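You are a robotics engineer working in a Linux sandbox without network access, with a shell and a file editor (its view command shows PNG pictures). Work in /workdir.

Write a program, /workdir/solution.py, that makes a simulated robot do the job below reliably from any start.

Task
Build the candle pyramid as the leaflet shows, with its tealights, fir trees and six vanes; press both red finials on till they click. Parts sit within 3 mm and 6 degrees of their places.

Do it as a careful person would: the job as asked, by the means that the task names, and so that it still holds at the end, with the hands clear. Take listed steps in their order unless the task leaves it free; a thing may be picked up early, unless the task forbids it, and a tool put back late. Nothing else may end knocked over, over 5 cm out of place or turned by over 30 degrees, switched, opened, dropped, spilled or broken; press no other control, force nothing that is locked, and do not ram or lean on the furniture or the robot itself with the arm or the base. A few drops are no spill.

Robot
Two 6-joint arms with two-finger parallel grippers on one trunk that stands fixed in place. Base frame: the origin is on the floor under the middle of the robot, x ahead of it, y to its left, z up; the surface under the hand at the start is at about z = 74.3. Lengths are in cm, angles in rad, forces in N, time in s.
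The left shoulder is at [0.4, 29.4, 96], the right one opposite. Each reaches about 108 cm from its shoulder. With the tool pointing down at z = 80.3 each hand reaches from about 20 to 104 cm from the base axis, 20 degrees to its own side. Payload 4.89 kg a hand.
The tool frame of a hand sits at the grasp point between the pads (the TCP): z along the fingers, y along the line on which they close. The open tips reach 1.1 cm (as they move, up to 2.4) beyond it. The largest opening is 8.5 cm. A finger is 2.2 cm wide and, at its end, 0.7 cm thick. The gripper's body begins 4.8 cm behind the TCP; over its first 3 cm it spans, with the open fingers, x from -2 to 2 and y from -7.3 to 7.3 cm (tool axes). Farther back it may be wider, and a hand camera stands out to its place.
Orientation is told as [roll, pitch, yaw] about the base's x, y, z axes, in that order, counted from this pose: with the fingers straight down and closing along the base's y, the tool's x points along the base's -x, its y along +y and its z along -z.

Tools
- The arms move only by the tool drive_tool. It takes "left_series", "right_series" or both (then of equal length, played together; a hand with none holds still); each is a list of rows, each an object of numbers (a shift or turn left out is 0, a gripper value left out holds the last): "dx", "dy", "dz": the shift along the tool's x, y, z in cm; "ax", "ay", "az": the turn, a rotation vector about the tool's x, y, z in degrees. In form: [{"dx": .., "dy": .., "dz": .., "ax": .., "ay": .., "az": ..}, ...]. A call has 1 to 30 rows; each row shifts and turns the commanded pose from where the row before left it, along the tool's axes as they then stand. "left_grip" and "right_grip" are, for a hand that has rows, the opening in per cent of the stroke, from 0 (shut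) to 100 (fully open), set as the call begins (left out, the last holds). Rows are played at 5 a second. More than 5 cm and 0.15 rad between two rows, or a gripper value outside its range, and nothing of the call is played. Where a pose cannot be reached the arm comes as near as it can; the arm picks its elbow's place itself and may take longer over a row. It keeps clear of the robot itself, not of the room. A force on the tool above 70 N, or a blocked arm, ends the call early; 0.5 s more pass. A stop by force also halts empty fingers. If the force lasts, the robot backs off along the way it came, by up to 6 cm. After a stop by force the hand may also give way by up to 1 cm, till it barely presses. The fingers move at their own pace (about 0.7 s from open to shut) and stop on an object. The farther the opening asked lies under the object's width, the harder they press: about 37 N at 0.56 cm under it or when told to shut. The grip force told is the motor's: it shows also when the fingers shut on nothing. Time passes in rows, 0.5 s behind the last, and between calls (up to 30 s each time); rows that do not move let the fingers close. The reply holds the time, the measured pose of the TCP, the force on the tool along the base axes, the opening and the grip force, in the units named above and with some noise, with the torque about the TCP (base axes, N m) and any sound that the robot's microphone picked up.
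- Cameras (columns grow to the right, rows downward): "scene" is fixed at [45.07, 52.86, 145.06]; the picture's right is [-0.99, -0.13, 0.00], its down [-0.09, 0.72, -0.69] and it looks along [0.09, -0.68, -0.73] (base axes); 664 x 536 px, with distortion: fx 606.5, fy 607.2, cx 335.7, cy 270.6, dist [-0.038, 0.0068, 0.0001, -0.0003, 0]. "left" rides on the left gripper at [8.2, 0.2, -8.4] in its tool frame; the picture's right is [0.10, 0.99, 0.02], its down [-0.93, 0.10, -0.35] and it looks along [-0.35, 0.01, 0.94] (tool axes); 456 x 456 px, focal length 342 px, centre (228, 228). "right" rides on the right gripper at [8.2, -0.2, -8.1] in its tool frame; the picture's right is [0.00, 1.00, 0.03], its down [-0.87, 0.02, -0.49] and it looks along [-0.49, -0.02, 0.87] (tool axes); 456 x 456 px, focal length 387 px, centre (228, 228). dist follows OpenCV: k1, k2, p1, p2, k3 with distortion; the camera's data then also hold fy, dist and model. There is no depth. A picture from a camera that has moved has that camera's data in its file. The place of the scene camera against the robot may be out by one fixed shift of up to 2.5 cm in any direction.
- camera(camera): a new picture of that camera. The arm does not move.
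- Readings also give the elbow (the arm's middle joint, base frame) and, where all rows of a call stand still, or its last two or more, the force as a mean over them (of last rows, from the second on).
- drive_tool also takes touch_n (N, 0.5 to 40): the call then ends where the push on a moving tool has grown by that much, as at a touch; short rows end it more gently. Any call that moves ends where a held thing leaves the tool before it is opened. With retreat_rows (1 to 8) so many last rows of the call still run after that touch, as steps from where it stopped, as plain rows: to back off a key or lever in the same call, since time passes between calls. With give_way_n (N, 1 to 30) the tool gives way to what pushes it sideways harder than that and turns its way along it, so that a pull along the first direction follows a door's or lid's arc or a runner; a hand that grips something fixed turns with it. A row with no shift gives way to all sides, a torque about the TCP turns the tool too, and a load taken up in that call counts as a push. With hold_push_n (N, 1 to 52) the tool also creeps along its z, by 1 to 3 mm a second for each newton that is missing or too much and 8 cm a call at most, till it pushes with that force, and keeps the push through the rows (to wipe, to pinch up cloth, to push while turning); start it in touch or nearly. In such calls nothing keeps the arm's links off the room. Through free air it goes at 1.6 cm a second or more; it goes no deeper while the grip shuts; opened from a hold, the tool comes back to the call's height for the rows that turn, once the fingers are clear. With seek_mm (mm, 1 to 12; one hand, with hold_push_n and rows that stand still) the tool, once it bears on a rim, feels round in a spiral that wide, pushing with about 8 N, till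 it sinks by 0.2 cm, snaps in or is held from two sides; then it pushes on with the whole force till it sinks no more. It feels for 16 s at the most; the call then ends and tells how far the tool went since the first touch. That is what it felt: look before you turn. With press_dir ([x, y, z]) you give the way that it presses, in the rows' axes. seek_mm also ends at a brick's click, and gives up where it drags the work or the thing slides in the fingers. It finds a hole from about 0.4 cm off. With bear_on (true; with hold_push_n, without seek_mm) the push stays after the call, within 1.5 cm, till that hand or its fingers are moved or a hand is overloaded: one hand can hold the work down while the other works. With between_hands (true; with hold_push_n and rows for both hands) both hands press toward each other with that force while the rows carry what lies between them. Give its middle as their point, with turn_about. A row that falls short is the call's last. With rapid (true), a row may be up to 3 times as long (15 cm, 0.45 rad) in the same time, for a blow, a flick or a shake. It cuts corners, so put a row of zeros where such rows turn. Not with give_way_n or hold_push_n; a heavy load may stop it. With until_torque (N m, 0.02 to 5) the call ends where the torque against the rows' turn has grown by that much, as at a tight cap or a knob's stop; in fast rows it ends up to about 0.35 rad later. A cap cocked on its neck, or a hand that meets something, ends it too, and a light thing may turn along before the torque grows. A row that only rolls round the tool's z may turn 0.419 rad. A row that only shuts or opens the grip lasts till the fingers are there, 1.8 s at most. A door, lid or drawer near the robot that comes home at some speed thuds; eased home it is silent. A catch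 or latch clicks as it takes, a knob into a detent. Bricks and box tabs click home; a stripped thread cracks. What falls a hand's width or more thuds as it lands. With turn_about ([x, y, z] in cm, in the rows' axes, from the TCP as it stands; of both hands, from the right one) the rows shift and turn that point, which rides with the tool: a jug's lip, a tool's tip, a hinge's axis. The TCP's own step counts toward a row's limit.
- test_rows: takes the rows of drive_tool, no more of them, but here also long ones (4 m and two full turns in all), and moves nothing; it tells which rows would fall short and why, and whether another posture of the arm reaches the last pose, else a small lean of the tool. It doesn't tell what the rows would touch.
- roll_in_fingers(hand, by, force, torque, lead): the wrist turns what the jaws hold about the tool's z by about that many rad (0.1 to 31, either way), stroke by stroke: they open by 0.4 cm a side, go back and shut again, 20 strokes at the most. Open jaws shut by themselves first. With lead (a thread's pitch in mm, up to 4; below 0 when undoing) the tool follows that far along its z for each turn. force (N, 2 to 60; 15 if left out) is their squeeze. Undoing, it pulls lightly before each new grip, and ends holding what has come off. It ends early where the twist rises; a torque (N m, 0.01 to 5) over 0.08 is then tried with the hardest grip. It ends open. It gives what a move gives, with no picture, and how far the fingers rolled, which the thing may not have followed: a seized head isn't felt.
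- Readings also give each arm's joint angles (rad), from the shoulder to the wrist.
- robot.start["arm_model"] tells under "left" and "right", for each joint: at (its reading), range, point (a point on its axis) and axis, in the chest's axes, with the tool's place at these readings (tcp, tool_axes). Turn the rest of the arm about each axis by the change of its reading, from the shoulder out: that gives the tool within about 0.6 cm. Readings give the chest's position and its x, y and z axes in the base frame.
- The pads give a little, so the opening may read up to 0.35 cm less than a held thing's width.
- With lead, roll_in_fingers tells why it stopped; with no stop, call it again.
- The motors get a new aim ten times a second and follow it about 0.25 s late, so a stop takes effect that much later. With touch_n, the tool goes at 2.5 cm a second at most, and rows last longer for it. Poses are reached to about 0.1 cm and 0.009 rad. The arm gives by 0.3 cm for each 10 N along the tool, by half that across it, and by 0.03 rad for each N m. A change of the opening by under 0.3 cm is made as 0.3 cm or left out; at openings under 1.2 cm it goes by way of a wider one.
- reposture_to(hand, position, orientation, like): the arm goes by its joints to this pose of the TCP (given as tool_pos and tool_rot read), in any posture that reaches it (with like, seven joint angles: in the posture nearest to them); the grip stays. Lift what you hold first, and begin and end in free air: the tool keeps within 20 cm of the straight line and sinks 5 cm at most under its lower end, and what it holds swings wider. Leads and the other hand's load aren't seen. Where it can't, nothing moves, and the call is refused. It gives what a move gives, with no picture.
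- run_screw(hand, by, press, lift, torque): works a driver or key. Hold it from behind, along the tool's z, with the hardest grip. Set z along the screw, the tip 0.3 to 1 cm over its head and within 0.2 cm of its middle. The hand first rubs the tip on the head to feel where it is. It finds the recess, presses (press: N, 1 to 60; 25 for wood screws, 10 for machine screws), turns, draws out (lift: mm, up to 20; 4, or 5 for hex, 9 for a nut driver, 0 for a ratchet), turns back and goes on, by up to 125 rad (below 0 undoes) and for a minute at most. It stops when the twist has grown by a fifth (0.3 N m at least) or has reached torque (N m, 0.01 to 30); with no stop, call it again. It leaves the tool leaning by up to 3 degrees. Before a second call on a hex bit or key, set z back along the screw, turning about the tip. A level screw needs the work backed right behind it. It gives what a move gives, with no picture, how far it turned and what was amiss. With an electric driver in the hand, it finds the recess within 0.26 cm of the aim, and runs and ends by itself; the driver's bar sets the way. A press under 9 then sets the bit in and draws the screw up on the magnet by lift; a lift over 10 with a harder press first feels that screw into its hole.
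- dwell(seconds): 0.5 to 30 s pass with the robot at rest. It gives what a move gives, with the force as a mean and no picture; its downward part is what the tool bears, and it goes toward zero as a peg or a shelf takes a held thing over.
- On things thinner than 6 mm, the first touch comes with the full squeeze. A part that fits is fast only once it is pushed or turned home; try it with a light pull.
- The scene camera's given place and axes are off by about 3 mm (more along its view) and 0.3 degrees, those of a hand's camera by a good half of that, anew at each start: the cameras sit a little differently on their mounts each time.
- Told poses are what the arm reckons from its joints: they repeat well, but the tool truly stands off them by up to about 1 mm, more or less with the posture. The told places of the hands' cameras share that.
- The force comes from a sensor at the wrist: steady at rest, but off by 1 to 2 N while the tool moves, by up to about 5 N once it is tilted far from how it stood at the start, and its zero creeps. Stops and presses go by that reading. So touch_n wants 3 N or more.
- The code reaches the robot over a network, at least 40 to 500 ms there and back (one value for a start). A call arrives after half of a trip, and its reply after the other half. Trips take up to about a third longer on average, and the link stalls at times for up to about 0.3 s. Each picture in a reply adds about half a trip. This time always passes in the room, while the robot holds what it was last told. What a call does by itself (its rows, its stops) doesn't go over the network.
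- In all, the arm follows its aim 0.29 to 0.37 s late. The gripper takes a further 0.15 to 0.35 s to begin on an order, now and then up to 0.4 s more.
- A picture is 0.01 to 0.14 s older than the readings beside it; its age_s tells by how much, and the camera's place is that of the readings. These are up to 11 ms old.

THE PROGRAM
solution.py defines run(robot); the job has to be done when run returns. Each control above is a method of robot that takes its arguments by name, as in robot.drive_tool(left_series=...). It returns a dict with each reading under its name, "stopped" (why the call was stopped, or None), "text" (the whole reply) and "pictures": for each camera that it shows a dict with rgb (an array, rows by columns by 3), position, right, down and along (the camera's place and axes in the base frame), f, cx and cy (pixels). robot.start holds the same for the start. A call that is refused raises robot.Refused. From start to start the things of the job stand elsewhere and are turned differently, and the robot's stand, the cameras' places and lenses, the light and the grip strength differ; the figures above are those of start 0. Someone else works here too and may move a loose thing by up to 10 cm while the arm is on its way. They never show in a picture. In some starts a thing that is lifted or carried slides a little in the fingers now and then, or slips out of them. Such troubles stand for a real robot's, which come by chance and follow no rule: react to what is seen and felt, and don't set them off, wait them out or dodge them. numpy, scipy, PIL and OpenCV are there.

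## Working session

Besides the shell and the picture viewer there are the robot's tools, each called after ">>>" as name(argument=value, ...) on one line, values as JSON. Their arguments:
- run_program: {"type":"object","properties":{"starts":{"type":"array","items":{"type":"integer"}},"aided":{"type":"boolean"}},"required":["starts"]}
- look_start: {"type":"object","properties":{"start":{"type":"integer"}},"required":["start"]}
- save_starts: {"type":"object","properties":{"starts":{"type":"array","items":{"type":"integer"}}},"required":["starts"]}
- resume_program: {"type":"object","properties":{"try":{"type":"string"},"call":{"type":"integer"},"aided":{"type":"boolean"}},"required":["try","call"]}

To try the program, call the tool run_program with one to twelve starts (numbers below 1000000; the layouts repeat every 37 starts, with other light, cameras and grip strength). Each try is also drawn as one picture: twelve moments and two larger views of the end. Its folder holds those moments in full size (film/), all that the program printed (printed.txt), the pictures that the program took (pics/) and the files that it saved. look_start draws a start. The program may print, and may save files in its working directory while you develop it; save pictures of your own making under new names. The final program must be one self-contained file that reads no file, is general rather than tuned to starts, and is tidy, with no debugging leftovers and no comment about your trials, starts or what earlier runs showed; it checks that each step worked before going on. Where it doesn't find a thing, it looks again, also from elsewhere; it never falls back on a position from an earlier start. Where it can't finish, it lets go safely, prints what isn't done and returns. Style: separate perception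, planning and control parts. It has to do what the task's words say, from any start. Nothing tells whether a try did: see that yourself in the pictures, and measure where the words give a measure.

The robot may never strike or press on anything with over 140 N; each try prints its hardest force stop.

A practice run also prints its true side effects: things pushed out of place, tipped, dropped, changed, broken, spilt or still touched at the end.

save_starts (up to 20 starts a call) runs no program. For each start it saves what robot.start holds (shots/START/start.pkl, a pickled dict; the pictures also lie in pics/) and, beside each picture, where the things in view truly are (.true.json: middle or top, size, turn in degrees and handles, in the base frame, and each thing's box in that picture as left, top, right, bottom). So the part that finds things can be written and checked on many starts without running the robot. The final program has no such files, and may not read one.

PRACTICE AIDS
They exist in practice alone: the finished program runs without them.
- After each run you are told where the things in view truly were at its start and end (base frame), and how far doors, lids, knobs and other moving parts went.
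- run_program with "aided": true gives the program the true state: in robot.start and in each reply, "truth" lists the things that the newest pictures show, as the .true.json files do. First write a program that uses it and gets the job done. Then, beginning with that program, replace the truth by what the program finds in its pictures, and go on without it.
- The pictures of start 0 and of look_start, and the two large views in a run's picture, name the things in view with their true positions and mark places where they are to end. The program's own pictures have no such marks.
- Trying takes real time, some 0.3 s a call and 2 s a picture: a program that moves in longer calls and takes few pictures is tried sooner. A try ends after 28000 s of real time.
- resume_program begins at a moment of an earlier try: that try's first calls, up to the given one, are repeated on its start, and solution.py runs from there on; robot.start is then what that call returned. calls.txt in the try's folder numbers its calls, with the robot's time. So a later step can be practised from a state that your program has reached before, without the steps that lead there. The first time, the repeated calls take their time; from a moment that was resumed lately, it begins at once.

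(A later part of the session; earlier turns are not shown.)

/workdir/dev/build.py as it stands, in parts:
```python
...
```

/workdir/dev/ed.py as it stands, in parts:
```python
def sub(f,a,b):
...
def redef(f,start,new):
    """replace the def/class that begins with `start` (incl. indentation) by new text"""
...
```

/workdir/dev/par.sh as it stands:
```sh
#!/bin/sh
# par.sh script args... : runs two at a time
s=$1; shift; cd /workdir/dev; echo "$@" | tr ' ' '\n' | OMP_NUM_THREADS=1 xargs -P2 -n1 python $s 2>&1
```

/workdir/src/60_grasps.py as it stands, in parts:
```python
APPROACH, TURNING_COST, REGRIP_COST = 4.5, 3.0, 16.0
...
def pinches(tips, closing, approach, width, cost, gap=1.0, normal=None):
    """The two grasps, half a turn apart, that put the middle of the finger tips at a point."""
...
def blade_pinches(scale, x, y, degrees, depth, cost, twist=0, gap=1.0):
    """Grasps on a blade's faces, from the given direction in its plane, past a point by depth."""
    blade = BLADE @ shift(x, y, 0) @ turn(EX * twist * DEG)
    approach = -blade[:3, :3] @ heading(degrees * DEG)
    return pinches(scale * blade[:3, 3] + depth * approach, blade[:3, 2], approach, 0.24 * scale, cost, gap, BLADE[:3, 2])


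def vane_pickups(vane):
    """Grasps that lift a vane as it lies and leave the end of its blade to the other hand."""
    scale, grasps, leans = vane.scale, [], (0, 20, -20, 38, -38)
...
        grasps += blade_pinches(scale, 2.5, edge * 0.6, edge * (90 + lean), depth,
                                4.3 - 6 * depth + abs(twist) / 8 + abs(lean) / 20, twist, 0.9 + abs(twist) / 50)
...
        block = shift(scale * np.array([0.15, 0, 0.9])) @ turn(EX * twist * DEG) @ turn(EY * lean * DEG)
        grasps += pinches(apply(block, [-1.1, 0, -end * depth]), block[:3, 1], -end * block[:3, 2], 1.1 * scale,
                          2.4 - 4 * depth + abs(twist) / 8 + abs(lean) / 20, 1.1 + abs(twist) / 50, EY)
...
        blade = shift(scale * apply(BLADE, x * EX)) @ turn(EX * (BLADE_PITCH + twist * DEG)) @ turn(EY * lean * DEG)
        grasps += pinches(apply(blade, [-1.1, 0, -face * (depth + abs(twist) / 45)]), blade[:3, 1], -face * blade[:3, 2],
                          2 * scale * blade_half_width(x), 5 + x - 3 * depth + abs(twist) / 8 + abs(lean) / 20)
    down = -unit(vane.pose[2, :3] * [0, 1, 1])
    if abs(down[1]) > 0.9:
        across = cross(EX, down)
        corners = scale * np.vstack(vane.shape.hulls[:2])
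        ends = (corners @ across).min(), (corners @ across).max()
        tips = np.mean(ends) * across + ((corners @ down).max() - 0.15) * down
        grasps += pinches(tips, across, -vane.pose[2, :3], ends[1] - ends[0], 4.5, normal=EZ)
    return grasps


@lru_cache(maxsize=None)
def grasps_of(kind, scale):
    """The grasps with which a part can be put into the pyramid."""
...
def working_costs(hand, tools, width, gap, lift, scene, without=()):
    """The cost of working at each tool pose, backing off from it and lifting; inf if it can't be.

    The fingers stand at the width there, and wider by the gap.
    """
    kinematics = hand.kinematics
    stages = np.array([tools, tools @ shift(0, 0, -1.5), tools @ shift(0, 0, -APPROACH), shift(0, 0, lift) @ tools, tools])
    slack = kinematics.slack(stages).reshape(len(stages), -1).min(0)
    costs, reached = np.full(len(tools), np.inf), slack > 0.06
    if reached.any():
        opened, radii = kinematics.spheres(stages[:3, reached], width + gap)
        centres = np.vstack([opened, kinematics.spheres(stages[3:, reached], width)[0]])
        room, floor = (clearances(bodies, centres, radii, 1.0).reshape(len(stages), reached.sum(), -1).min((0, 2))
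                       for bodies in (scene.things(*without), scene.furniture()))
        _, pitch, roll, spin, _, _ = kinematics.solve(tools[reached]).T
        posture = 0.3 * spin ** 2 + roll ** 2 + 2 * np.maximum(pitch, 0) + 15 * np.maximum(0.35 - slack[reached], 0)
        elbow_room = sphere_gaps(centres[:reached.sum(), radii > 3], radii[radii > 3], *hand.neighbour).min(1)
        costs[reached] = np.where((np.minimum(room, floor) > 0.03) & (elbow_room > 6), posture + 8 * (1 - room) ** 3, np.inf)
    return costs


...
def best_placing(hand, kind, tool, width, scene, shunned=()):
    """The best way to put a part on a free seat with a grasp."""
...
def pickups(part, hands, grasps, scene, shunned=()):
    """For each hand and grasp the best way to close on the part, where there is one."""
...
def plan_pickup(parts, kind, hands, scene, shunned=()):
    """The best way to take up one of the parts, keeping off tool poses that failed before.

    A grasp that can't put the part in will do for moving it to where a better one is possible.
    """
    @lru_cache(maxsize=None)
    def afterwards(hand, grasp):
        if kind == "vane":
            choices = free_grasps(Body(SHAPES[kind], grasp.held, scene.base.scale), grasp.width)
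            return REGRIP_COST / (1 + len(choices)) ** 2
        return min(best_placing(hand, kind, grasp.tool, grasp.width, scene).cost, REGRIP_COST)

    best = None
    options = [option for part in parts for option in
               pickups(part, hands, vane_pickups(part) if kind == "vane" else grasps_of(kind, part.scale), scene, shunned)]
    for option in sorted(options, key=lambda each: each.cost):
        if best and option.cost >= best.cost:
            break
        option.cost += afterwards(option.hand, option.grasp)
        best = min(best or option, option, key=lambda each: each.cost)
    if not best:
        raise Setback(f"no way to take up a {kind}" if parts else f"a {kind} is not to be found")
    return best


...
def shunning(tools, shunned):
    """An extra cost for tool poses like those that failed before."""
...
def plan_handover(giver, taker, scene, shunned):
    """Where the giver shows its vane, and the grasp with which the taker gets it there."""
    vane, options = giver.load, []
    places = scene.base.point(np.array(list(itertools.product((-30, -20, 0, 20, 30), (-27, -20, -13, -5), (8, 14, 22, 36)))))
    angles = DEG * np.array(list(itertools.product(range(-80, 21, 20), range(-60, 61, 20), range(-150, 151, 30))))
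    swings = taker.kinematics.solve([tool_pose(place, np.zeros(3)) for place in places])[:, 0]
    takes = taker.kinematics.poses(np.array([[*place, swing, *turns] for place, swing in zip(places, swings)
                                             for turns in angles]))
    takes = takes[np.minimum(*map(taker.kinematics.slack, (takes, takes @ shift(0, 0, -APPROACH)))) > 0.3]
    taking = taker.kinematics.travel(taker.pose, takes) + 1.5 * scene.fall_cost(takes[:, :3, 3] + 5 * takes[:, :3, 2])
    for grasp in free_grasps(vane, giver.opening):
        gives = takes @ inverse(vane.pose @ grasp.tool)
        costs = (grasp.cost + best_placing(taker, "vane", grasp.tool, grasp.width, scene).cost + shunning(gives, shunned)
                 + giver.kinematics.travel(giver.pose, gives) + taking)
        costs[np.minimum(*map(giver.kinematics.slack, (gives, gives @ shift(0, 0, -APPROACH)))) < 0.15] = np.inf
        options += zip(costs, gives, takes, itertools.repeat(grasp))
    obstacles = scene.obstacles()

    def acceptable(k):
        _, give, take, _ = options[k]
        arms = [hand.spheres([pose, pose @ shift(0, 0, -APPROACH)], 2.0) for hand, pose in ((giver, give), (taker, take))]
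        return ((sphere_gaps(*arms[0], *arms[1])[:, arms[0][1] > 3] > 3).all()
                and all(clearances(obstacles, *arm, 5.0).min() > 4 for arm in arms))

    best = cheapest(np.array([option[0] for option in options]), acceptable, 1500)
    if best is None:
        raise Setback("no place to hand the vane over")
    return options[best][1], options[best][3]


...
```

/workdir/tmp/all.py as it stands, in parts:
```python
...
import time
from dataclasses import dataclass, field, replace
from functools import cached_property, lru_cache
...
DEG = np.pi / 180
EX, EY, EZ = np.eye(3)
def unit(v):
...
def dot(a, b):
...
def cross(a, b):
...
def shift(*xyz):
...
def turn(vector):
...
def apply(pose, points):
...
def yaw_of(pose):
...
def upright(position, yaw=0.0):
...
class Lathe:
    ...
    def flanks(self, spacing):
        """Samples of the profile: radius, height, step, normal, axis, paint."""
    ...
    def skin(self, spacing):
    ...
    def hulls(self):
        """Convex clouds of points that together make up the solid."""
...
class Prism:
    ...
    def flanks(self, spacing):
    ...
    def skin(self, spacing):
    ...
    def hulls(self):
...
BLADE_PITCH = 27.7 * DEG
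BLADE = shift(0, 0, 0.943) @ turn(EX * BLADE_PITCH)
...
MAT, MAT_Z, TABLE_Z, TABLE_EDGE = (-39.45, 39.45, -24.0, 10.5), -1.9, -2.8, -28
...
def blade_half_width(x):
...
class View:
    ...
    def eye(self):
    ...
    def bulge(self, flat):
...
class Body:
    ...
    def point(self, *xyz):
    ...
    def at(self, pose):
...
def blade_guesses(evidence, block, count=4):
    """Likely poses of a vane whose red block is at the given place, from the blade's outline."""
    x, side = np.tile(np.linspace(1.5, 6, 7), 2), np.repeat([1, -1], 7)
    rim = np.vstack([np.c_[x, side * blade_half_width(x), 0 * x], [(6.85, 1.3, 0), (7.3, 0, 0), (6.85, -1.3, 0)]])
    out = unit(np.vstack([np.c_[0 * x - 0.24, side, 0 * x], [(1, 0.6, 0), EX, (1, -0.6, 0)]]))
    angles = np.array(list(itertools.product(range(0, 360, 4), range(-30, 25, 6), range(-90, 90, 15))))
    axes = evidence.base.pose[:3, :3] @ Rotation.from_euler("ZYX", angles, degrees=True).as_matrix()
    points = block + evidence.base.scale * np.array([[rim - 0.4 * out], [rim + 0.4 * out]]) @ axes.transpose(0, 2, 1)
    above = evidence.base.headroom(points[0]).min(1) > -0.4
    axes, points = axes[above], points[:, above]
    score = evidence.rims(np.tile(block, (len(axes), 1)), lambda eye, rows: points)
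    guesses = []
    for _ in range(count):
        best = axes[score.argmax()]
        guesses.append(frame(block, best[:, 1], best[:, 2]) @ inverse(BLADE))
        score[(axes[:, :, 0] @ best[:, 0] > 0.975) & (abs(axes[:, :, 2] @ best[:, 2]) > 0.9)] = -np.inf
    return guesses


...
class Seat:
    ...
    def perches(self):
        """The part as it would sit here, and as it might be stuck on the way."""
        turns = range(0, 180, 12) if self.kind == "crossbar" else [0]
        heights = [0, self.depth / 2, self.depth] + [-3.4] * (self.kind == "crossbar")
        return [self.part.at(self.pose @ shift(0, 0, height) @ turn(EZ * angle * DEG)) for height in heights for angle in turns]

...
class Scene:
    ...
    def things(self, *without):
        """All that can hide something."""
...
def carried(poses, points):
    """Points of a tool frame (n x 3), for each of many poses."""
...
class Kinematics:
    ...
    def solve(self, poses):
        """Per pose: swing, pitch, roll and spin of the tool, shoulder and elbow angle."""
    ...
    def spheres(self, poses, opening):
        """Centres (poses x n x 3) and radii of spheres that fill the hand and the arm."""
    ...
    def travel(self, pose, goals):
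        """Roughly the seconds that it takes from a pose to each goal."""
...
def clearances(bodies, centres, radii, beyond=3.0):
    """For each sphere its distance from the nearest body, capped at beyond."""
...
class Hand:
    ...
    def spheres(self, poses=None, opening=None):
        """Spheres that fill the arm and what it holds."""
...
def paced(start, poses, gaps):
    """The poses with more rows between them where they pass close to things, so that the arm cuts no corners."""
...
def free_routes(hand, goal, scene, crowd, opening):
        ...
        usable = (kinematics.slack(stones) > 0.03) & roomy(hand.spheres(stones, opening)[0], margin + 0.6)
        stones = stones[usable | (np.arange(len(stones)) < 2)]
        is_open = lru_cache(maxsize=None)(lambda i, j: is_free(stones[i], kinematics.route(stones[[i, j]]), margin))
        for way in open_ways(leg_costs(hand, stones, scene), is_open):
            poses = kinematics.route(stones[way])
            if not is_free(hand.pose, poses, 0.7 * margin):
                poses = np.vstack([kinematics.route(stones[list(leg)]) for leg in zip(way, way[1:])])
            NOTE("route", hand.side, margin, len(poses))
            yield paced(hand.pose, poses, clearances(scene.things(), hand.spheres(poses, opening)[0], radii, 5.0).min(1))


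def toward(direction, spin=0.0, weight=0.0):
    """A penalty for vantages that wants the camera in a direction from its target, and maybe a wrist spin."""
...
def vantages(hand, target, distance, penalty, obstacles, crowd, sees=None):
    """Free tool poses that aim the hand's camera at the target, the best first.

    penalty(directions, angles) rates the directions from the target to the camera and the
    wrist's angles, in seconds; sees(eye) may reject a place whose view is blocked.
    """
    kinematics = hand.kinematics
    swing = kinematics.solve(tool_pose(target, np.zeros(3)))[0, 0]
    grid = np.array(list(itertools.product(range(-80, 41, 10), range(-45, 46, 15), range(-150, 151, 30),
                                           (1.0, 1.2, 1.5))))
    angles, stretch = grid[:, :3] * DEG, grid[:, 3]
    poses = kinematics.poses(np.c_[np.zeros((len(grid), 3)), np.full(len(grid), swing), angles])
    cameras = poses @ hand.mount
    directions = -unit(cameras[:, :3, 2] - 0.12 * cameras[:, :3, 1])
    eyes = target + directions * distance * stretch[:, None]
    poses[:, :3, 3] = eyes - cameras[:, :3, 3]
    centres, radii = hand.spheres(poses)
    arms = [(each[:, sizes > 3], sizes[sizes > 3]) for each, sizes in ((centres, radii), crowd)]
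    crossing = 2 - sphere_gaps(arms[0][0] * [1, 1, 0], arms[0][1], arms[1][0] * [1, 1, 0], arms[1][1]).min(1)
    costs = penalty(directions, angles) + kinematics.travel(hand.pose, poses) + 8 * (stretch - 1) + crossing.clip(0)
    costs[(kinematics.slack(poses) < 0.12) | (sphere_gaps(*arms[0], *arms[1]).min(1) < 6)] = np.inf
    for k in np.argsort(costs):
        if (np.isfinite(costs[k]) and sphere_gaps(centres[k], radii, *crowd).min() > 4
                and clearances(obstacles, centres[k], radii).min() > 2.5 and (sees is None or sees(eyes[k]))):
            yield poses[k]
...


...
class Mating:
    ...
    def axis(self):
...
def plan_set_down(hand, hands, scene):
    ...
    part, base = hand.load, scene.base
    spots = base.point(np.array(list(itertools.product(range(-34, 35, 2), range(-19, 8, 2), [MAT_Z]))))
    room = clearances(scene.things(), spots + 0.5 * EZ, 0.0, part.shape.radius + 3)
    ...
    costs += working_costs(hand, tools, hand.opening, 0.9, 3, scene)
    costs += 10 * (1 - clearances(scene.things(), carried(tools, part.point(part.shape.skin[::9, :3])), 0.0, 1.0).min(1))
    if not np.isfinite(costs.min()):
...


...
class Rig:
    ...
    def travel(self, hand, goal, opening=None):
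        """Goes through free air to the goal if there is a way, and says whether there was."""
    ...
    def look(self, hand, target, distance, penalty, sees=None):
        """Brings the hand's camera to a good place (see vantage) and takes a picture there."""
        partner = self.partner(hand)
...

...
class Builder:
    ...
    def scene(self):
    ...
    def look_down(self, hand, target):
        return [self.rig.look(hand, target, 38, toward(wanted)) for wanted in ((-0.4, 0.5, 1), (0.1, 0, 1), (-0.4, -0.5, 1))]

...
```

```bash
cd /workdir; sed -n '84,380p' src/10_geometry.py
```

```text
def apply(pose, points):
    return np.asarray(points, float) @ pose[:3, :3].T + pose[:3, 3]


def local(pose, points):
    return (np.asarray(points, float) - pose[:3, 3]) @ pose[:3, :3]


def yaw_of(pose):
    return np.arctan2(pose[1, 0], pose[0, 0])


def tilt_of(pose):
    return angle_between(pose[:3, 2], EZ)


def upright(position, yaw=0.0):
    return shift(position) @ turn(EZ * yaw)


def along(a, b, spacing):
    """Evenly spread points between a and b, and the step from one to the next."""
    count = max(1, int(round(norm(b - a) / spacing + 0.013)))
    step = (b - a) / count
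    return a + (np.arange(count)[:, None] + 0.5) * step, step


def round_angles(radius, spacing):
    count = max(12, int(2 * np.pi * radius / spacing))
    return (np.arange(count) + 0.5) * 2 * np.pi / count


def rectangle(half_x, half_y):
    return np.array([(half_x, -half_y), (half_x, half_y), (-half_x, half_y), (-half_x, -half_y)])


def mirrored(quarter):
    """A polygon from its corners in the first quadrant, listed anticlockwise."""
    q = np.array(quarter, float)
    return np.vstack([q, q[::-1] * [-1, 1], -q, q[::-1] * [1, -1]])


def edge_rows(points, steps, first, second, paint):
    """Samples of an edge: place, step along it, the normals of its two faces, paint."""
    columns = np.broadcast_arrays(points, steps, first, second)
    return np.hstack(list(columns) + [np.full((len(points), 1), paint)])


class Lathe:
    """A solid of revolution. Its profile lists (radius, height) from the bottom up."""

    def __init__(self, profile, paint, at=(0.0, 0.0)):
        self.profile, self.paint = np.array(profile, float), paint
        self.origin = np.array([*at, 0.0])
        self.run = np.diff(self.profile, axis=0)
        self.normals = unit(self.run)[:, ::-1] * [1, -1]
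        rising = self.run[:, 1] > 1e-6
        self.low, self.high = self.profile[:-1][rising], self.profile[1:][rising]
        self.slope = self.run[rising, 0] / self.run[rising, 1]

    def edges(self, spacing):
        rows = []
        for (r, z), before, after in zip(self.profile[1:-1], self.normals, self.normals[1:]):
            angles = round_angles(r, spacing)
            out = heading(angles)
            steps = heading(angles + np.pi / 2) * 2 * np.pi * r / len(angles)
            rows.append(edge_rows(self.origin + r * out + z * EZ, steps,
                                  before[0] * out + before[1] * EZ,
                                  after[0] * out + after[1] * EZ, self.paint))
        return rows

    def flanks(self, spacing):
        """Samples of the profile: radius, height, step, normal, axis, paint."""
        rows = []
        for a, b, normal in zip(self.profile, self.profile[1:], self.normals):
            if normal[0] > 0.1:
                points, step = along(a, b, spacing)
                rows += [[*p, *step, *normal, *self.origin[:2], self.paint] for p in points]
        return rows

    def skin(self, spacing):
        rows = []
        for a, b, normal in zip(self.profile, self.profile[1:], self.normals):
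            for k, (r, z) in enumerate(along(a, b, spacing)[0]):
                count = max(4, int(2 * np.pi * r / spacing))
                out = heading((np.arange(count) + 0.5 * k) * 2 * np.pi / count)
                rows.append(np.c_[self.origin + r * out + z * EZ, normal[0] * out + normal[1] * EZ,
                                  np.full(count, self.paint)])
        return rows

    def hulls(self):
        """Convex clouds of points that together make up the solid."""
        ring = heading(np.arange(16) * np.pi / 8)
        return [self.origin + np.vstack([r * ring + z * EZ for r, z in pair]) for pair in zip(self.low, self.high)]

    def blocks(self, points, eye, grow):
        """Which of the points the solid, grown by so much, hides from the eye."""
        p, d = (points - self.origin)[:, None], (eye - points)[:, None]
        dz = np.where(abs(d[..., 2]) < 1e-9, 1e-9, d[..., 2])
        ends = np.array([self.low[:, 1] - grow - p[..., 2], self.high[:, 1] + grow - p[..., 2]]) / dz
        t0, t1 = np.maximum(ends.min(0), 0), np.minimum(ends.max(0), 1)
        r0 = self.low[:, 0] + grow + self.slope * (p[..., 2] - self.low[:, 1])
        dr = self.slope * dz
        a = dot(d[..., :2], d[..., :2]) - dr * dr
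        b = dot(p[..., :2], d[..., :2]) - r0 * dr
        c = dot(p[..., :2], p[..., :2]) - r0 * r0
        t = np.array([t0, t1, np.clip(-b / np.maximum(a, 1e-9), t0, t1)])
        return ((t0 < t1) & (((a * t + 2 * b) * t + c).min(0) < 0)).any(1)

    def distance(self, points):
        p = points - self.origin
        r, z = norm(p[:, :2])[:, None], p[:, 2:]
        dr, dz = r - self.profile[:-1, 0], z - self.profile[:-1, 1]
        t = np.clip((dr * self.run[:, 0] + dz * self.run[:, 1]) / dot(self.run, self.run), 0, 1)
        gap = np.sqrt(((dr - t * self.run[:, 0]) ** 2 + (dz - t * self.run[:, 1]) ** 2).min(1))
        inside = ((z >= self.low[:, 1]) & (z <= self.high[:, 1])
                  & (r < self.low[:, 0] + self.slope * (z - self.low[:, 1]))).any(1)
        return np.where(inside, -gap, gap)


class Ring(Lathe):
    """A low round wall, seen from above."""

    def __init__(self, inner, outer, height, paint, at):
        super().__init__([(outer, 0), (outer, height), (inner, height), (inner, 0)], paint, at)
        self.inner, self.outer, self.height = inner, outer, height

    def blocks(self, points, eye, grow):
        p, d = points - self.origin, eye - points
        below = self.height + grow - p[:, 2:]
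        radii = norm(np.array([p, p + d * below / np.maximum(d[:, 2:], 0.1)])[..., :2])
        return (below[:, 0] > 0) & (radii.max(0) > self.inner - grow) & (radii.min(0) < self.outer + grow)

    def distance(self, points):
        radius = norm((points - self.origin)[:, :2])
        return np.max([self.inner - radius, radius - self.outer, points[:, 2] - self.height, -points[:, 2]], 0)


class Prism:
    """A convex polygon (anticlockwise) drawn out from height z0 to z1 in its own pose."""

    def __init__(self, polygon, z0, z1, paint, pose=np.eye(4)):
        self.paint = paint
        flat = np.c_[polygon, np.zeros(len(polygon))]
        self.up = pose[:3, 2]
        self.bottom, self.top = apply(pose, flat + z0 * EZ), apply(pose, flat + z1 * EZ)
        self.sides = unit(cross(np.roll(self.top, -1, 0) - self.top, self.up))
        self.planes = np.vstack([self.sides, self.up, -self.up])
        self.offsets = dot(self.planes, np.vstack([self.top, self.top[0], self.bottom[0]]))

    def edges(self, spacing):
        rows = []
        for i, side in enumerate(self.sides):
            j = (i + 1) % len(self.sides)
            for a, b, other in ((self.top[i], self.top[j], self.up),
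                                (self.bottom[i], self.bottom[j], -self.up),
                                (self.bottom[i], self.top[i], self.sides[i - 1])):
                rows.append(edge_rows(*along(a, b, spacing), side, other, self.paint))
        return rows

    def flanks(self, spacing):
        return []

    def skin(self, spacing):
        middle = self.top.mean(0)
        reach = int(norm(self.top - middle).max() / spacing) + 1
        grid = (np.mgrid[-reach:reach, -reach:reach].reshape(2, -1).T + 0.5) * spacing
        face = middle + grid @ np.array([self.sides[0], cross(self.up, self.sides[0])])
        face = face[(face @ self.sides.T - self.offsets[:-2]).max(1) < -0.1]
        faces = [(face, self.up), (face + self.bottom[0] - self.top[0], -self.up)]
        for i, side in enumerate(self.sides):
            row = along(self.bottom[i], self.bottom[(i + 1) % len(self.sides)], spacing)[0]
            lifts = along(np.zeros(3), self.top[0] - self.bottom[0], spacing)[0]
            faces.append(((row[:, None] + lifts).reshape(-1, 3), side))
        return [np.c_[p, np.tile([*n, self.paint], (len(p), 1))] for p, n in faces]

    def hulls(self):
        return [np.vstack([self.bottom, self.top])]

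    def blocks(self, points, eye, grow):
        height = points @ self.planes.T - self.offsets - grow
        rate = (eye - points) @ self.planes.T
        rate = np.where(abs(rate) < 1e-9, 1e-9, rate)
        t = -height / rate
        return (np.maximum(np.where(rate < 0, t, 0).max(1), 0)
                < np.minimum(np.where(rate > 0, t, 1).min(1), 1))

    def distance(self, points):
        height = points @ self.planes.T - self.offsets
        side, end = height[:, :-2].max(1), height[:, -2:].max(1)
        return np.where((side > 0) & (end > 0), np.hypot(side, end), np.maximum(side, end))


def round_hole(centre, radius, facing=1.0):
    """The rim of a round hole in a face that looks up (facing 1) or down (-1)."""
    angles = round_angles(radius, 0.12)
    return edge_rows(centre + radius * heading(angles),
                     heading(angles + np.pi / 2) * 2 * np.pi * radius / len(angles),
                     facing * EZ, -heading(angles), HOLE)


def slot(pose, half_x, half_y):
    """The rim of a rectangular hole in the face z = 0 of a pose."""
    corners = apply(pose, np.c_[rectangle(half_x, half_y), np.zeros(4)])
    return np.vstack([edge_rows(*along(a, b, 0.15), pose[:3, 2], unit(cross(pose[:3, 2], b - a)), HOLE)
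                      for a, b in zip(corners, np.roll(corners, -1, 0))])


@dataclass
class Outline:
    """Edge samples that an eye sees. rank: 0 crease, 1 rim before the thing itself, 2 silhouette."""
    points: np.ndarray
    steps: np.ndarray
    outward: np.ndarray
    paint: np.ndarray
    rank: np.ndarray

    def __getitem__(self, keep):
        return Outline(*(column[keep] for column in vars(self).values()))


class Shape:
    """A rigid thing made of solids, with the rims of its holes."""

    def __init__(self, solids, holes=(), spacing=0.2):
        self.solids, self.holes, self.spacing = solids, list(holes), spacing

    @cached_property
    def edges(self):
        return np.vstack([e for s in self.solids for e in s.edges(self.spacing)] + self.holes)

    @cached_property
    def flanks(self):
        return np.array([f for s in self.solids for f in s.flanks(self.spacing)]).reshape(-1, 9)

    @cached_property
    def skin(self):
        """Samples of the outer surface: place, normal, paint."""
        rows = np.vstack([r for s in self.solids for r in s.skin(2.5 * self.spacing)])
        return rows[self.distance(rows[:, :3] + 0.02 * rows[:, 3:6]) > 0]

    @cached_property
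    def hulls(self):
        return [hull for solid in self.solids for hull in solid.hulls()]

    @cached_property
    def bounds(self):
        points = np.vstack([self.edges[:, :3], self.skin[:, :3]])
        return points.min(0), points.max(0)

    @cached_property
    def middle(self):
        return np.mean(self.bounds, 0)

    @cached_property
    def radius(self):
        return norm(self.skin[:, :3] - self.middle).max() + self.spacing

    def distance(self, points):
        return np.min([s.distance(points) for s in self.solids], 0)

    def blocks(self, points, eye, grow=-0.015):
        hidden = np.zeros(len(points), bool)
        for solid in self.solids:
            hidden |= solid.blocks(points, eye, grow)
        return hidden

    def outline(self, eye):
        e = self.edges
        to_eye = unit(eye - e[:, :3])
        facing = np.sort([dot(to_eye, e[:, 6:9]), dot(to_eye, e[:, 9:12])], 0)
        rim = (facing[1] > 0) & (facing[0] <= 0)
        keep = rim | (facing[0] > 0.2) & (dot(e[:, 6:9], e[:, 9:12]) < 0.5)
        keep |= (e[:, 12] == HOLE) & (facing[1] > 0)
        e = e[keep]
        sharp = (e[:, :3], e[:, 3:6], e[:, 6:9] + e[:, 9:12], e[:, 12].astype(int), rim[keep])
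        seen = Outline(*map(np.concatenate, zip(sharp, *self.limbs(eye))))
        seen = seen[~self.blocks(seen.points, eye)]
        aside = unit(cross(seen.steps, seen.points - eye))
        past = seen.points + 0.06 * aside * np.sign(dot(aside, seen.outward))[:, None]
        seen.rank = seen.rank * (2 - self.blocks(past + 30 * unit(past - eye), eye))
        return seen

    def limbs(self, eye):
        """Where the round surfaces turn away from the eye, on either side."""
        f = self.flanks
        off = eye[:2] - f[:, 6:8]
        cosine = (f[:, 0] - f[:, 5] * (eye[2] - f[:, 1]) / f[:, 4]) / np.maximum(norm(off), 1e-9)
        keep = abs(cosine) < 0.98
        f, off = f[keep], off[keep]
        for sign in (1, -1):
            out = heading(np.arctan2(off[:, 1], off[:, 0]) + sign * np.arccos(cosine[keep]))
            points, steps, normals = (f[:, [k]] * out + f[:, [k + 1]] * EZ for k in (0, 2, 4))
            points[:, :2] += f[:, 6:8]
            yield points, steps, normals, f[:, 8].astype(int), np.ones(len(f), bool)
```

```bash
cd /workdir; cat src/30_fit.py src/35_calibrate.py
```

```text
# ============================================================================ perception

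# Where the paints lie in (log red/green, log blue/green), counted from the board's blue.
# Each entry is an ellipse: centre, radii, weight. Glare turns red into a pale pink.
TINTS = {WOOD: [((0.3, -0.53), (0.25, 0.33), 1), ((0.35, -0.8), (0.25, 0.35), 1)],
         BROWN: [((0.6, -0.45), (0.28, 0.42), 1)],
         RED: [((1.5, -0.25), (0.75, 0.9), 1), ((0.7, -0.15), (0.36, 0.22), 0.5)],
         GREEN: [((-0.4, -0.55), (0.42, 0.45), 1)],
         FELT: [((0, 0), (0.11, 0.11), 1)]}


class View:
    """One picture with its camera's pose and the state of the hands when it was taken."""

    def __init__(self, picture, pose, camera, tools=None, fingers=()):
        self.rgb, self.pose, self.camera = picture["rgb"], pose, camera
        self.focal = np.array([picture["f"], picture.get("fy", picture["f"])], float)
        self.centre = np.array([picture["cx"], picture["cy"]], float) - 0.5
        self.distortion = np.array(picture.get("dist", np.zeros(5)), float)
        self.tools, self.fingers, self.palette, self.paints = tools, fingers, None, {}
        self.size = np.array(self.rgb.shape[1::-1])

    @property
    def eye(self):
        return self.pose[:3, 3]

    def bulge(self, flat):
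        r2 = np.minimum(dot(flat, flat), 1.5)[..., None]
        return 1 + r2 * (self.distortion[0] + r2 * self.distortion[1])

    def project(self, points, pose=None):
        p = local(self.pose if pose is None else pose, points)
        flat = p[..., :2] / np.maximum(p[..., 2:], 0.5)
        if self.distortion[0]:
            flat = flat * self.bulge(flat)
        return np.where(p[..., 2:] > 0.5, flat * self.focal + self.centre, -1e3)

    def shows(self, pixels, border=2):
        return ((pixels > border) & (pixels < self.size - 1 - border)).all(-1)

    def ray(self, pixels):
        seen = (np.asarray(pixels, float) - self.centre) / self.focal
        flat = seen / self.bulge(seen / self.bulge(seen))
        return unit(flat @ self.pose[:3, :2].T + self.pose[:3, 2])

    def at_height(self, pixels, z):
        ray = self.ray(pixels)
        return self.eye + ray * ((z - self.eye[2]) / np.minimum(ray[..., 2:], -1e-3))

    @cached_property
    def channels(self):
        """Brightness and two colour differences, lightly smoothed."""
        mix = np.array([[0.33, 0.33, 0.33], [1.0, -1.0, 0.0], [0.45, 0.45, -0.9]], np.float32)
        return cv2.GaussianBlur(cv2.transform(self.rgb.astype(np.float32), mix), (0, 0), 0.6)

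    @cached_property
    def chroma(self):
        logs = np.log(cv2.GaussianBlur(self.rgb.astype(np.float32), (0, 0), 0.6) + 12)
        return logs[..., ::2] - logs[..., 1:2]

    def paint(self, paint):
        """For each pixel, from 0 to 1, how well it matches a paint."""
        if paint not in self.paints:
            felt, table = self.palette
            tint = self.chroma - felt
            match = 0
            for centre, radii, height in {**TINTS, TABLE: [(table - felt, (0.11, 0.14), 1)]}[paint]:
                away = (tint - np.float32(centre)) / np.float32(radii)
                match = np.maximum(match, height / (1 + dot(away, away) ** 3))
            self.paints[paint] = match
        return self.paints[paint]


def told_pose(picture):
    pose = shift(picture["position"])
    axes = np.array([picture["right"], picture["down"], picture["along"]], float).T
    pose[:3, :3] = Rotation.from_matrix(axes).as_matrix()
    return pose


def sample(image, pixels):
    flat = np.asarray(pixels, np.float32).reshape(-1, 2)
    padded = np.zeros((len(flat) // 256 + 1, 256, 2), np.float32)
    padded.reshape(-1, 2)[:len(flat)] = flat
    values = cv2.remap(image, padded, None, cv2.INTER_LINEAR, borderMode=cv2.BORDER_REPLICATE)
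    return values.reshape(-1, *image.shape[2:])[:len(flat)].reshape(pixels.shape[:-1] + image.shape[2:])


@dataclass(eq=False)
class Body:
    """A shape at a pose. While a hand holds it, the pose is given in that hand's tool frame."""
    shape: Shape
    pose: np.ndarray
    scale: float = 1.0
    holder: str = None

    @property
    def kind(self):
        return KINDS.get(self.shape, "base")

    def parent(self, view):
        return view.tools[self.holder] if self.holder else np.eye(4)

    def point(self, *xyz):
        return apply(self.pose, self.scale * np.array(xyz if len(xyz) == 3 else xyz[0], float))

    @property
    def middle(self):
        return self.point(self.shape.middle)

    @property
    def corners(self):
        return self.point(np.vstack(self.shape.hulls))

    def at(self, pose):
        return Body(self.shape, pose, self.scale, self.holder)

    def near_line(self, body, view):
        """Whether it may stand between the eye and some of the other body."""
        here, there = (apply(each.parent(view), each.middle) - view.eye for each in (self, body))
        return norm(cross(unit(there), here)) < self.shape.radius + body.shape.radius + 1

    def screens(self, points, eye, grow, parent=np.eye(4)):
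        """Which of the points the body, grown by so much, hides from the eye."""
        points, eye = (local(parent @ self.pose, each) / self.scale for each in (points, eye))
        near = norm(cross(unit(points - eye), self.shape.middle - eye)) < self.shape.radius + grow
        if near.any():
            near[near] = self.shape.blocks(points[near], eye, grow)
        return near

    def hides(self, points, view, grow=0.08):
        return self.screens(points, view.eye, grow, self.parent(view))

    def headroom(self, points):
        """For the base plate: how far points are above the ground."""
        x, y, z = np.moveaxis(local(self.pose, points) / self.scale, -1, 0)
        return self.scale * (z - ground_height(x, y, 0.3))

    def distance(self, points):
        return self.scale * self.shape.distance(local(self.pose, points) / self.scale)


def visible_outline(body, view, others):
    pose = body.parent(view) @ body.pose
    outline = body.shape.outline(local(pose, view.eye) / body.scale)
    points = apply(pose, body.scale * outline.points)
    keep = view.shows(view.project(points), 4)
    for other in others:
        if other is not body and keep.any():
            keep[keep] = ~other.hides(points[keep], view)
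    for finger in view.fingers:
        if keep.any():
            keep[keep] = ~finger.hides(points[keep], view, 0.12)
    return outline[keep]


class EdgeMatch:
    """For each sample of an outline, the likeliest picture edge across it within reach."""

    def __init__(self, body, outline, view, camera, reach):
        pose = body.parent(view) @ body.pose
        self.outline = outline
        self.points = apply(pose, body.scale * outline.points)
        self.pixels = view.project(self.points, camera)
        steps, outward = (v @ pose[:3, :3].T for v in (outline.steps, outline.outward))
        run = 10 * (view.project(self.points + 0.1 * steps, camera) - self.pixels)
        tangent = unit(run)
        normal = tangent[:, ::-1] * [1, -1]
        away = view.project(self.points + 0.05 * outward, camera) - self.pixels
        self.normal = normal * np.where(dot(normal, away) < 0, -1, 1)[:, None]
        self.share = np.minimum(norm(run) / 4, 1)
        seen = local(camera, self.points)
        slant = -dot(self.normal, seen[:, :2] / seen[:, 2:])
        self.gradient = np.c_[self.normal, slant] @ camera[:3, :3].T * view.focal[0] / seen[:, 2:]
        self.offset, self.strength = self.search(view, tangent, reach)

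    def search(self, view, tangent, reach):
        step = 0.5 if reach < 3 else 1.0
        offsets = np.arange(-np.ceil(2 * reach) - 2, np.ceil(2 * reach) + 2.1, step)
        line = self.pixels[:, None] + offsets[:, None] * self.normal[:, None]
        profile = sum(sample(view.channels, line + k * tangent[:, None]) for k in (-1.3, 0, 1.3)) / 3
        strength = norm(profile[:, 2:] - profile[:, :-2]) / (2 * step)
        strength /= 0.03 * (profile[..., 0].mean(1, keepdims=True) + 50)
        before, peak, after = strength[:, :-2], strength[:, 1:-1], strength[:, 2:]
        merit = np.where((peak >= before) & (peak > after), peak ** 2 / (peak ** 2 + peak + 1), 0)
        merit *= self.paint_factor(view, line[:, 2:-2])
        rows = np.arange(len(line))
        best = (merit * np.exp(-0.5 * (offsets[2:-2] / reach) ** 2)).argmax(1)
        a, b, c = before[rows, best], peak[rows, best], after[rows, best]
        fraction = np.clip(0.5 * (a - c) / np.minimum(a - 2 * b + c, -1e-6), -0.5, 0.5)
        return offsets[2:-2][best] + step * fraction, merit[rows, best]

    def paint_factor(self, view, line):
        """Favours edges that have the body's paint on their inner side only."""
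        factor = np.ones(line.shape[:2])
        for paint in TINTS:
            rows = (self.outline.paint == paint) & (self.outline.rank > 0)
            if rows.any():
                inner, outer = (sample(view.paint(paint), line[rows] + k * self.normal[rows, None]) for k in (-2, 2))
                factor[rows] = (0.3 + 0.7 * np.sqrt(inner)) * (1 - 0.3 * outer * (self.outline.rank[rows, None] - 1))
        return factor

    def weights(self, reach):
        return self.share * self.strength / (1 + (self.offset / (0.6 * reach)) ** 2)

    def jacobian(self, pivot, axes):
        """How the samples move across their edges with a shift and a turn about the pivot."""
        return np.c_[self.gradient @ axes, cross(self.points - pivot, self.gradient) @ axes]



def spread(shifts, degrees, scale=1e-6):
    """How far a pose is likely to be out: along three axes, about them, and in scale."""
    return np.r_[np.broadcast_to(shifts, 3), np.broadcast_to(degrees, 3) * DEG, scale]


FIXED = spread(1e-4, 1e-3)


class Fit:
    """Moves bodies, and the cameras within their play, until outlines and picture edges agree.

    unknown pairs each body with its spread. A camera's play has a part that all of its views
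    share (mounts) and a part of each view's own (jitter). With ground (the base plate), the
    first body is kept from sinking into what it lies on.
    """

    def __init__(self, unknown, views, others=(), mounts=None, jitter=FIXED, ground=None):
        self.starts, self.views, self.others = [body for body, _ in unknown], views, list(others)
        self.names, self.ground = sorted({view.camera for view in views}), ground
        self.spreads = np.array([s for _, s in unknown] + [(mounts or {}).get(n, FIXED) for n in self.names]
                                + [jitter] * len(views))
        self.values = np.zeros_like(self.spreads)
        self.covariance = np.diag(self.spreads.ravel() ** 2)

    @property
    def bodies(self):
        return [Body(b.shape, shift(v[:3]) @ about(b.middle, turn(v[3:6])) @ b.pose, b.scale * (1 + v[6]), b.holder)
                for b, v in zip(self.starts, self.values)]

    def rows_of(self, k):
        return [len(self.starts) + self.names.index(self.views[k].camera), len(self.starts) + len(self.names) + k]

    def camera(self, k):
        value = self.values[self.rows_of(k)].sum(0)
        return self.views[k].pose @ shift(value[:3]) @ turn(value[3:6])

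    def mount(self, name):
        value = self.values[len(self.starts) + self.names.index(name)]
        return shift(value[:3]) @ turn(value[3:6])

    def outlines(self):
        bodies = self.bodies
        pairs = itertools.product(enumerate(bodies), enumerate(self.views))
        seen = {(i, k): visible_outline(body, view, self.others + bodies) for (i, body), (k, view) in pairs}
        return {key: outline for key, outline in seen.items() if len(outline.points) > 3}

    def run(self, *stages):
        """Each stage lists the reaches, in pixels, of steps that share one set of outlines."""
        for reaches in stages:
            outlines = self.outlines()
            for reach in reaches:
                self.step(outlines, reach)
        return self

    def step(self, outlines, reach):
        information = np.diag(self.spreads.ravel() ** -2)
        pull = -information @ self.values.ravel()
        bodies = self.bodies
        self.seen, self.matched = np.zeros((2, len(bodies), len(self.views)))
        for (i, k), outline in outlines.items():
            body, view, camera = bodies[i], self.views[k], self.camera(k)
            match, parent = EdgeMatch(body, outline, view, camera, reach), body.parent(view)
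            growth = dot(match.points - apply(parent, body.pose[:3, 3]), match.gradient)
            sway = np.c_[-match.jacobian(camera[:3, 3], camera[:3, :3]), 0 * growth]
            jacobian = np.c_[match.jacobian(apply(parent, body.middle), parent[:3, :3]), growth, sway, sway]
            columns = (7 * np.array([i, *self.rows_of(k)])[:, None] + np.arange(7)).ravel()
            weights = match.weights(reach) * np.where((reach > 2.6) & (outline.rank < 2), 0.2, 1)
            weighted = jacobian.T * weights / (0.25 + 0.25 * reach) ** 2
            information[np.ix_(columns, columns)] += weighted @ jacobian
            pull[columns] += weighted @ match.offset
            self.seen[i, k], self.matched[i, k] = match.share.sum(), weights.sum()
        if self.ground:
            points = bodies[0].point(bodies[0].shape.edges[:, :3])
            depth = -self.ground.headroom(points)
            points, depth = points[depth > 0.03], depth[depth > 0.03] - 0.03
            jacobian = np.c_[0 * points + EZ, cross(points - bodies[0].middle, EZ)]
            weighted = jacobian.T / (0.02 * reach) ** 2 / (len(depth) + 3)
            information[:6, :6] += weighted @ jacobian
            pull[:6] += weighted @ depth
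        self.covariance = np.linalg.inv(information)
        self.values += (self.covariance @ pull).reshape(-1, 7)

    def support(self, i=0):
        """The share of a body's visible outline that lies on picture edges."""
        return self.matched[i].sum() / (self.seen[i].sum() + 3)


def rough_base(views, heights=(76.6,)):
    """The pose of the base plate within about a centimetre: a brown octagon on the blue board."""
    best, offsets = (-np.inf,), np.stack(np.mgrid[-32:33, -32:33], -1) * 0.5
    for height in heights:
        grid = np.stack(np.meshgrid(np.arange(20, 115, 0.5), np.arange(-60, 60, 0.5), height, indexing="ij"), -1)
        total, count = 0, 0
        for view in views:
            red, blue = np.moveaxis(view.rgb[..., ::2].astype(np.float32) + 30, -1, 0)
            pixels = view.project(grid[:, :, 0])
            count = count + view.shows(pixels)
            total = total + view.shows(pixels) * sample(np.tanh(6 * np.log(red / blue)), pixels)
        warmth = (total / (count + 0.2)).astype(np.float32)
        for yaw in np.arange(-130, -49, 2) * DEG:
            x, y = abs(offsets @ heading(yaw)[:2]), offsets @ heading(yaw + np.pi / 2)[:2]
            inside = (x < 11.8) & (abs(y) < 7.9) & (x + abs(y) < 17.8)
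            around = (x < 14.5) & (y < 8.5) & (y > -11) & ~inside
            match = cv2.filter2D(warmth, -1, (inside / inside.sum() - around / around.sum()).astype(np.float32))
            if match.max() > best[0]:
                best = match.max(), grid.reshape(-1, 3)[match.argmax()], yaw
    return upright(*best[1:])


def palettes(views, base):
    """For each camera, the chroma of the board and of the table."""
    run = np.linspace(-1, 1, 60)[:, None] * EX
    patches = (np.vstack([34 * run + [0, y, MAT_Z] for y in (7, -10, -15)]), 28 * run + [0, 14, TABLE_Z])

    def median(camera, patch):
        seen = [(view, view.project(apply(base, patch))) for view in views if view.camera == camera]
        return np.median(np.vstack([sample(view.chroma, pixels[view.shows(pixels)]) for view, pixels in seen]), 0)

    return {camera: [median(camera, patch) for patch in patches] for camera in {view.camera for view in views}}


def calibrate(views):
    """Fits the base plate's pose and scale together with the errors of the cameras' mounts."""
    mounts = {side: spread(0.2, 0.25) for side in SIDES}
    rough = rough_base(views, np.arange(73.5, 79, 1.0))
    palette = palettes(views, rough)
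    for view in views:
        view.palette = palette[view.camera]
    fits = [Fit([(Body(BASE, shift(0, 0, lift) @ rough, scale), spread(1.5, (0.05, 0.05, 4), 0.05))],
                views, (), mounts, spread(0.03, 0.04)).run((7, 5, 4), (3, 2, 1.5))
            for lift, scale in ((0, 0.97), (0, 1.03), (0.8, 1.0))]
    return max(fits, key=Fit.support).run((1.5, 1, 1), (0.8, 0.8))
```

```bash
cd /workdir/dev && grep -n "\.ray(\|covariance\|yaw_of" ../src/*.py | cut -c1-140; cat > e.py <<'E'
from ed import *
sub('00','dataclass, field, replace','dataclass, replace')
redef('10','def yaw_of(','')
sub('30','''    def ray(self, pixels):
        seen = (np.asarray(pixels, float) - self.centre) / self.focal
        flat = seen / self.bulge(seen / self.bulge(seen))
        return unit(flat @ self.pose[:3, :2].T + self.pose[:3, 2])

    def at_height(self, pixels, z):
        ray = self.ray(pixels)
        return self.eye + ray * ((z - self.eye[2]) / np.minimum(ray[..., 2:], -1e-3))

''','')
sub('30','''    def bulge(self, flat):
        r2 = np.minimum(dot(flat, flat), 1.5)[..., None]
        return 1 + r2 * (self.distortion[0] + r2 * self.distortion[1])

''','')
sub('30','''            flat = flat * self.bulge(flat)
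''','''            r2 = np.minimum(dot(flat, flat), 1.5)[..., None]
            flat = flat * (1 + r2 * (self.distortion[0] + r2 * self.distortion[1]))
''')
sub('30','''        self.covariance = np.diag(self.spreads.ravel() ** 2)
''','''        self.seen, self.matched = np.zeros((2, len(unknown), len(views)))
''')
sub('30','''        self.covariance = np.linalg.inv(information)
        self.values += (self.covariance @ pull).reshape(-1, 7)''','''        self.values += np.linalg.solve(information, pull).reshape(-1, 7)''')
sub('10','''    def flanks(self, spacing):
        return []''','''    def flanks(self, _):
        return []''')
sub('45','''        return [self.part.at(self.pose @ shift(0, 0, height) @ turn(EZ * angle * DEG)) for height in heights for angle in turns]''',
'''        return [self.part.at(self.pose @ upright(height * EZ, angle * DEG)) for height in heights for angle in turns]''')
sub('55','''            yield paced(hand.pose, poses, clearances(scene.things(), hand.spheres(poses, opening)[0], radii, 5.0).min(1))''',
'''            yield paced(hand.pose, poses, clearances(scene.things(), *hand.spheres(poses, opening), 5.0).min(1))''')
sub('60','''    return pinches(scale * blade[:3, 3] + depth * approach, blade[:3, 2], approach, 0.24 * scale, cost, gap, BLADE[:3, 2])''',
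'''    tips = scale * blade[:3, 3] + depth * approach
    return pinches(tips, blade[:3, 2], approach, 0.24 * scale, cost, gap, BLADE[:3, 2])''')
redef('60','def vane_pickups(','''
def vane_pickups(vane):
    """Grasps that lift a vane as it lies: by the blade's faces, the block, the blade's edges, or block and tenon."""
    scale, grasps, leans = vane.scale, [], (0, 20, -20, 38, -38)
    for edge, lean, twist, depth in itertools.product((1, -1), leans, (0, 12, -12, 24, -24), (0.55, 0.1)):
        grasps += blade_pinches(scale, 2.5, edge * 0.6, edge * (90 + lean), depth,
                                4.3 - 6 * depth + abs(twist) / 8 + abs(lean) / 20, twist, 0.9 + abs(twist) / 50)
    for end, lean, twist, depth in itertools.product((1, -1), leans, (0, 15, -15), (0.6, 0.2)):
        block = shift(scale * np.array([0.15, 0, 0.9])) @ turn(EX * twist * DEG) @ turn(EY * lean * DEG)
        grasps += pinches(apply(block, [-1.1, 0, -end * depth]), block[:3, 1], -end * block[:3, 2], 1.1 * scale,
                          2.4 - 4 * depth + abs(twist) / 8 + abs(lean) / 20, 1.1 + abs(twist) / 50, EY)
    for face, x, lean, twist, depth in itertools.product((1, -1), (2.9, 3.8), leans, (0, 12, -12), (0.6, 0.3)):
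        blade = shift(scale * apply(BLADE, x * EX)) @ turn(EX * (BLADE_PITCH + twist * DEG)) @ turn(EY * lean * DEG)
        tips = apply(blade, [-1.1, 0, -face * (depth + abs(twist) / 45)])
        grasps += pinches(tips, blade[:3, 1], -face * blade[:3, 2], 2 * scale * blade_half_width(x),
                          5 + x - 3 * depth + abs(twist) / 8 + abs(lean) / 20)
    down = -unit(vane.pose[2, :3] * [0, 1, 1])
    if abs(down[1]) > 0.9:
        across = cross(EX, down)
        corners = scale * np.vstack(vane.shape.hulls[:2])
        ends = (corners @ across).min(), (corners @ across).max()
        tips = np.mean(ends) * across + ((corners @ down).max() - 0.15) * down
        grasps += pinches(tips, across, -vane.pose[2, :3], ends[1] - ends[0], 4.5, normal=EZ)
    return grasps
''')
sub('60','''    stages = np.array([tools, tools @ shift(0, 0, -1.5), tools @ shift(0, 0, -APPROACH), shift(0, 0, lift) @ tools, tools])''',
'''    stages = np.array([tools @ shift(0, 0, -back) for back in (0, 1.5, APPROACH)] + [shift(0, 0, lift) @ tools, tools])''')
sub('60','''        costs[reached] = np.where((np.minimum(room, floor) > 0.03) & (elbow_room > 6), posture + 8 * (1 - room) ** 3, np.inf)''',
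'''        clear = (np.minimum(room, floor) > 0.03) & (elbow_room > 6)
        costs[reached] = np.where(clear, posture + 8 * (1 - room) ** 3, np.inf)''')
sub('60','''    best = None
    options = [option for part in parts for option in
               pickups(part, hands, vane_pickups(part) if kind == "vane" else grasps_of(kind, part.scale), scene, shunned)]
''','''    best, options = None, []
    for part in parts:
        grasps = vane_pickups(part) if kind == "vane" else grasps_of(kind, part.scale)
        options += pickups(part, hands, grasps, scene, shunned)
''')
sub('60','''    places = scene.base.point(np.array(list(itertools.product((-30, -20, 0, 20, 30), (-27, -20, -13, -5), (8, 14, 22, 36)))))
    angles = DEG * np.array(list(itertools.product(range(-80, 21, 20), range(-60, 61, 20), range(-150, 151, 30))))''',
'''    places = scene.base.point(lattice((-30, -20, 0, 20, 30), (-27, -20, -13, -5), (8, 14, 22, 36)))
    angles = DEG * lattice(range(-80, 21, 20), range(-60, 61, 20), range(-150, 151, 30))''')
sub('55','''    grid = np.array(list(itertools.product(range(-80, 41, 10), range(-45, 46, 15), range(-150, 151, 30),
                                           (1.0, 1.2, 1.5))))''','''    grid = lattice(range(-80, 41, 10), range(-45, 46, 15), range(-150, 151, 30), (1.0, 1.2, 1.5))''')
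sub('65','np.array(list(itertools.product(range(-34, 35, 2), range(-19, 8, 2), [MAT_Z])))','lattice(range(-34, 35, 2), range(-19, 8, 2), [MAT_Z])')
sub('40','np.array(list(itertools.product(range(0, 360, 4), range(-30, 25, 6), range(-90, 90, 15))))','lattice(range(0, 360, 4), range(-30, 25, 6), range(-90, 90, 15))')
sub('10','def along(a, b, spacing):','''def lattice(*axes):
    """Every combination of one value from each axis."""
    return np.array(list(itertools.product(*axes)))


def along(a, b, spacing):''')
sub('60','''        costs = (grasp.cost + best_placing(taker, "vane", grasp.tool, grasp.width, scene).cost + shunning(gives, shunned)
                 + giver.kinematics.travel(giver.pose, gives) + taking)''','''        costs = (grasp.cost + best_placing(taker, "vane", grasp.tool, grasp.width, scene).cost
                 + shunning(gives, shunned) + giver.kinematics.travel(giver.pose, gives) + taking)''')
sub('60','''        _, give, take, _ = options[k]
        arms = [hand.spheres([pose, pose @ shift(0, 0, -APPROACH)], 2.0) for hand, pose in ((giver, give), (taker, take))]''',
'''        arms = [hand.spheres([pose, pose @ shift(0, 0, -APPROACH)], 2.0)
                for hand, pose in zip((giver, taker), options[k][1:3])]''')
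sub('65','''    costs += 10 * (1 - clearances(scene.things(), carried(tools, part.point(part.shape.skin[::9, :3])), 0.0, 1.0).min(1))''',
'''    surface = carried(tools, part.point(part.shape.skin[::9, :3]))
    costs += 10 * (1 - clearances(scene.things(), surface, 0.0, 1.0).min(1))''')
sub('80','''        return [self.rig.look(hand, target, 38, toward(wanted)) for wanted in ((-0.4, 0.5, 1), (0.1, 0, 1), (-0.4, -0.5, 1))]''',
'''        return [self.rig.look(hand, target, 38, toward(direction))
                for direction in ((-0.4, 0.5, 1), (0.1, 0, 1), (-0.4, -0.5, 1))]''')
sub('70','(see vantage)','(see vantages)')
E
python e.py && cd .. && python dev/build.py final && python dev/lint.py && python dev/build.py && cd dev && timeout 500 ./par.sh dry2.py 4
```

```text
../src/10_geometry.py:92:def yaw_of(pose):
../src/30_fit.py:48:        ray = self.ray(pixels)
../src/30_fit.py:235:        self.covariance = np.diag(self.spreads.ravel() ** 2)
../src/30_fit.py:292:        self.covariance = np.linalg.inv(information)
../src/30_fit.py:293:        self.values += (self.covariance @ pull).reshape(-1, 7)
once: ['__getitem__']
2662 lines; triple blanks 0
4 built 20 sim 1280 cpu 115 turns 4 {}
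   tiers [183, 0, 0] rows 1067
```

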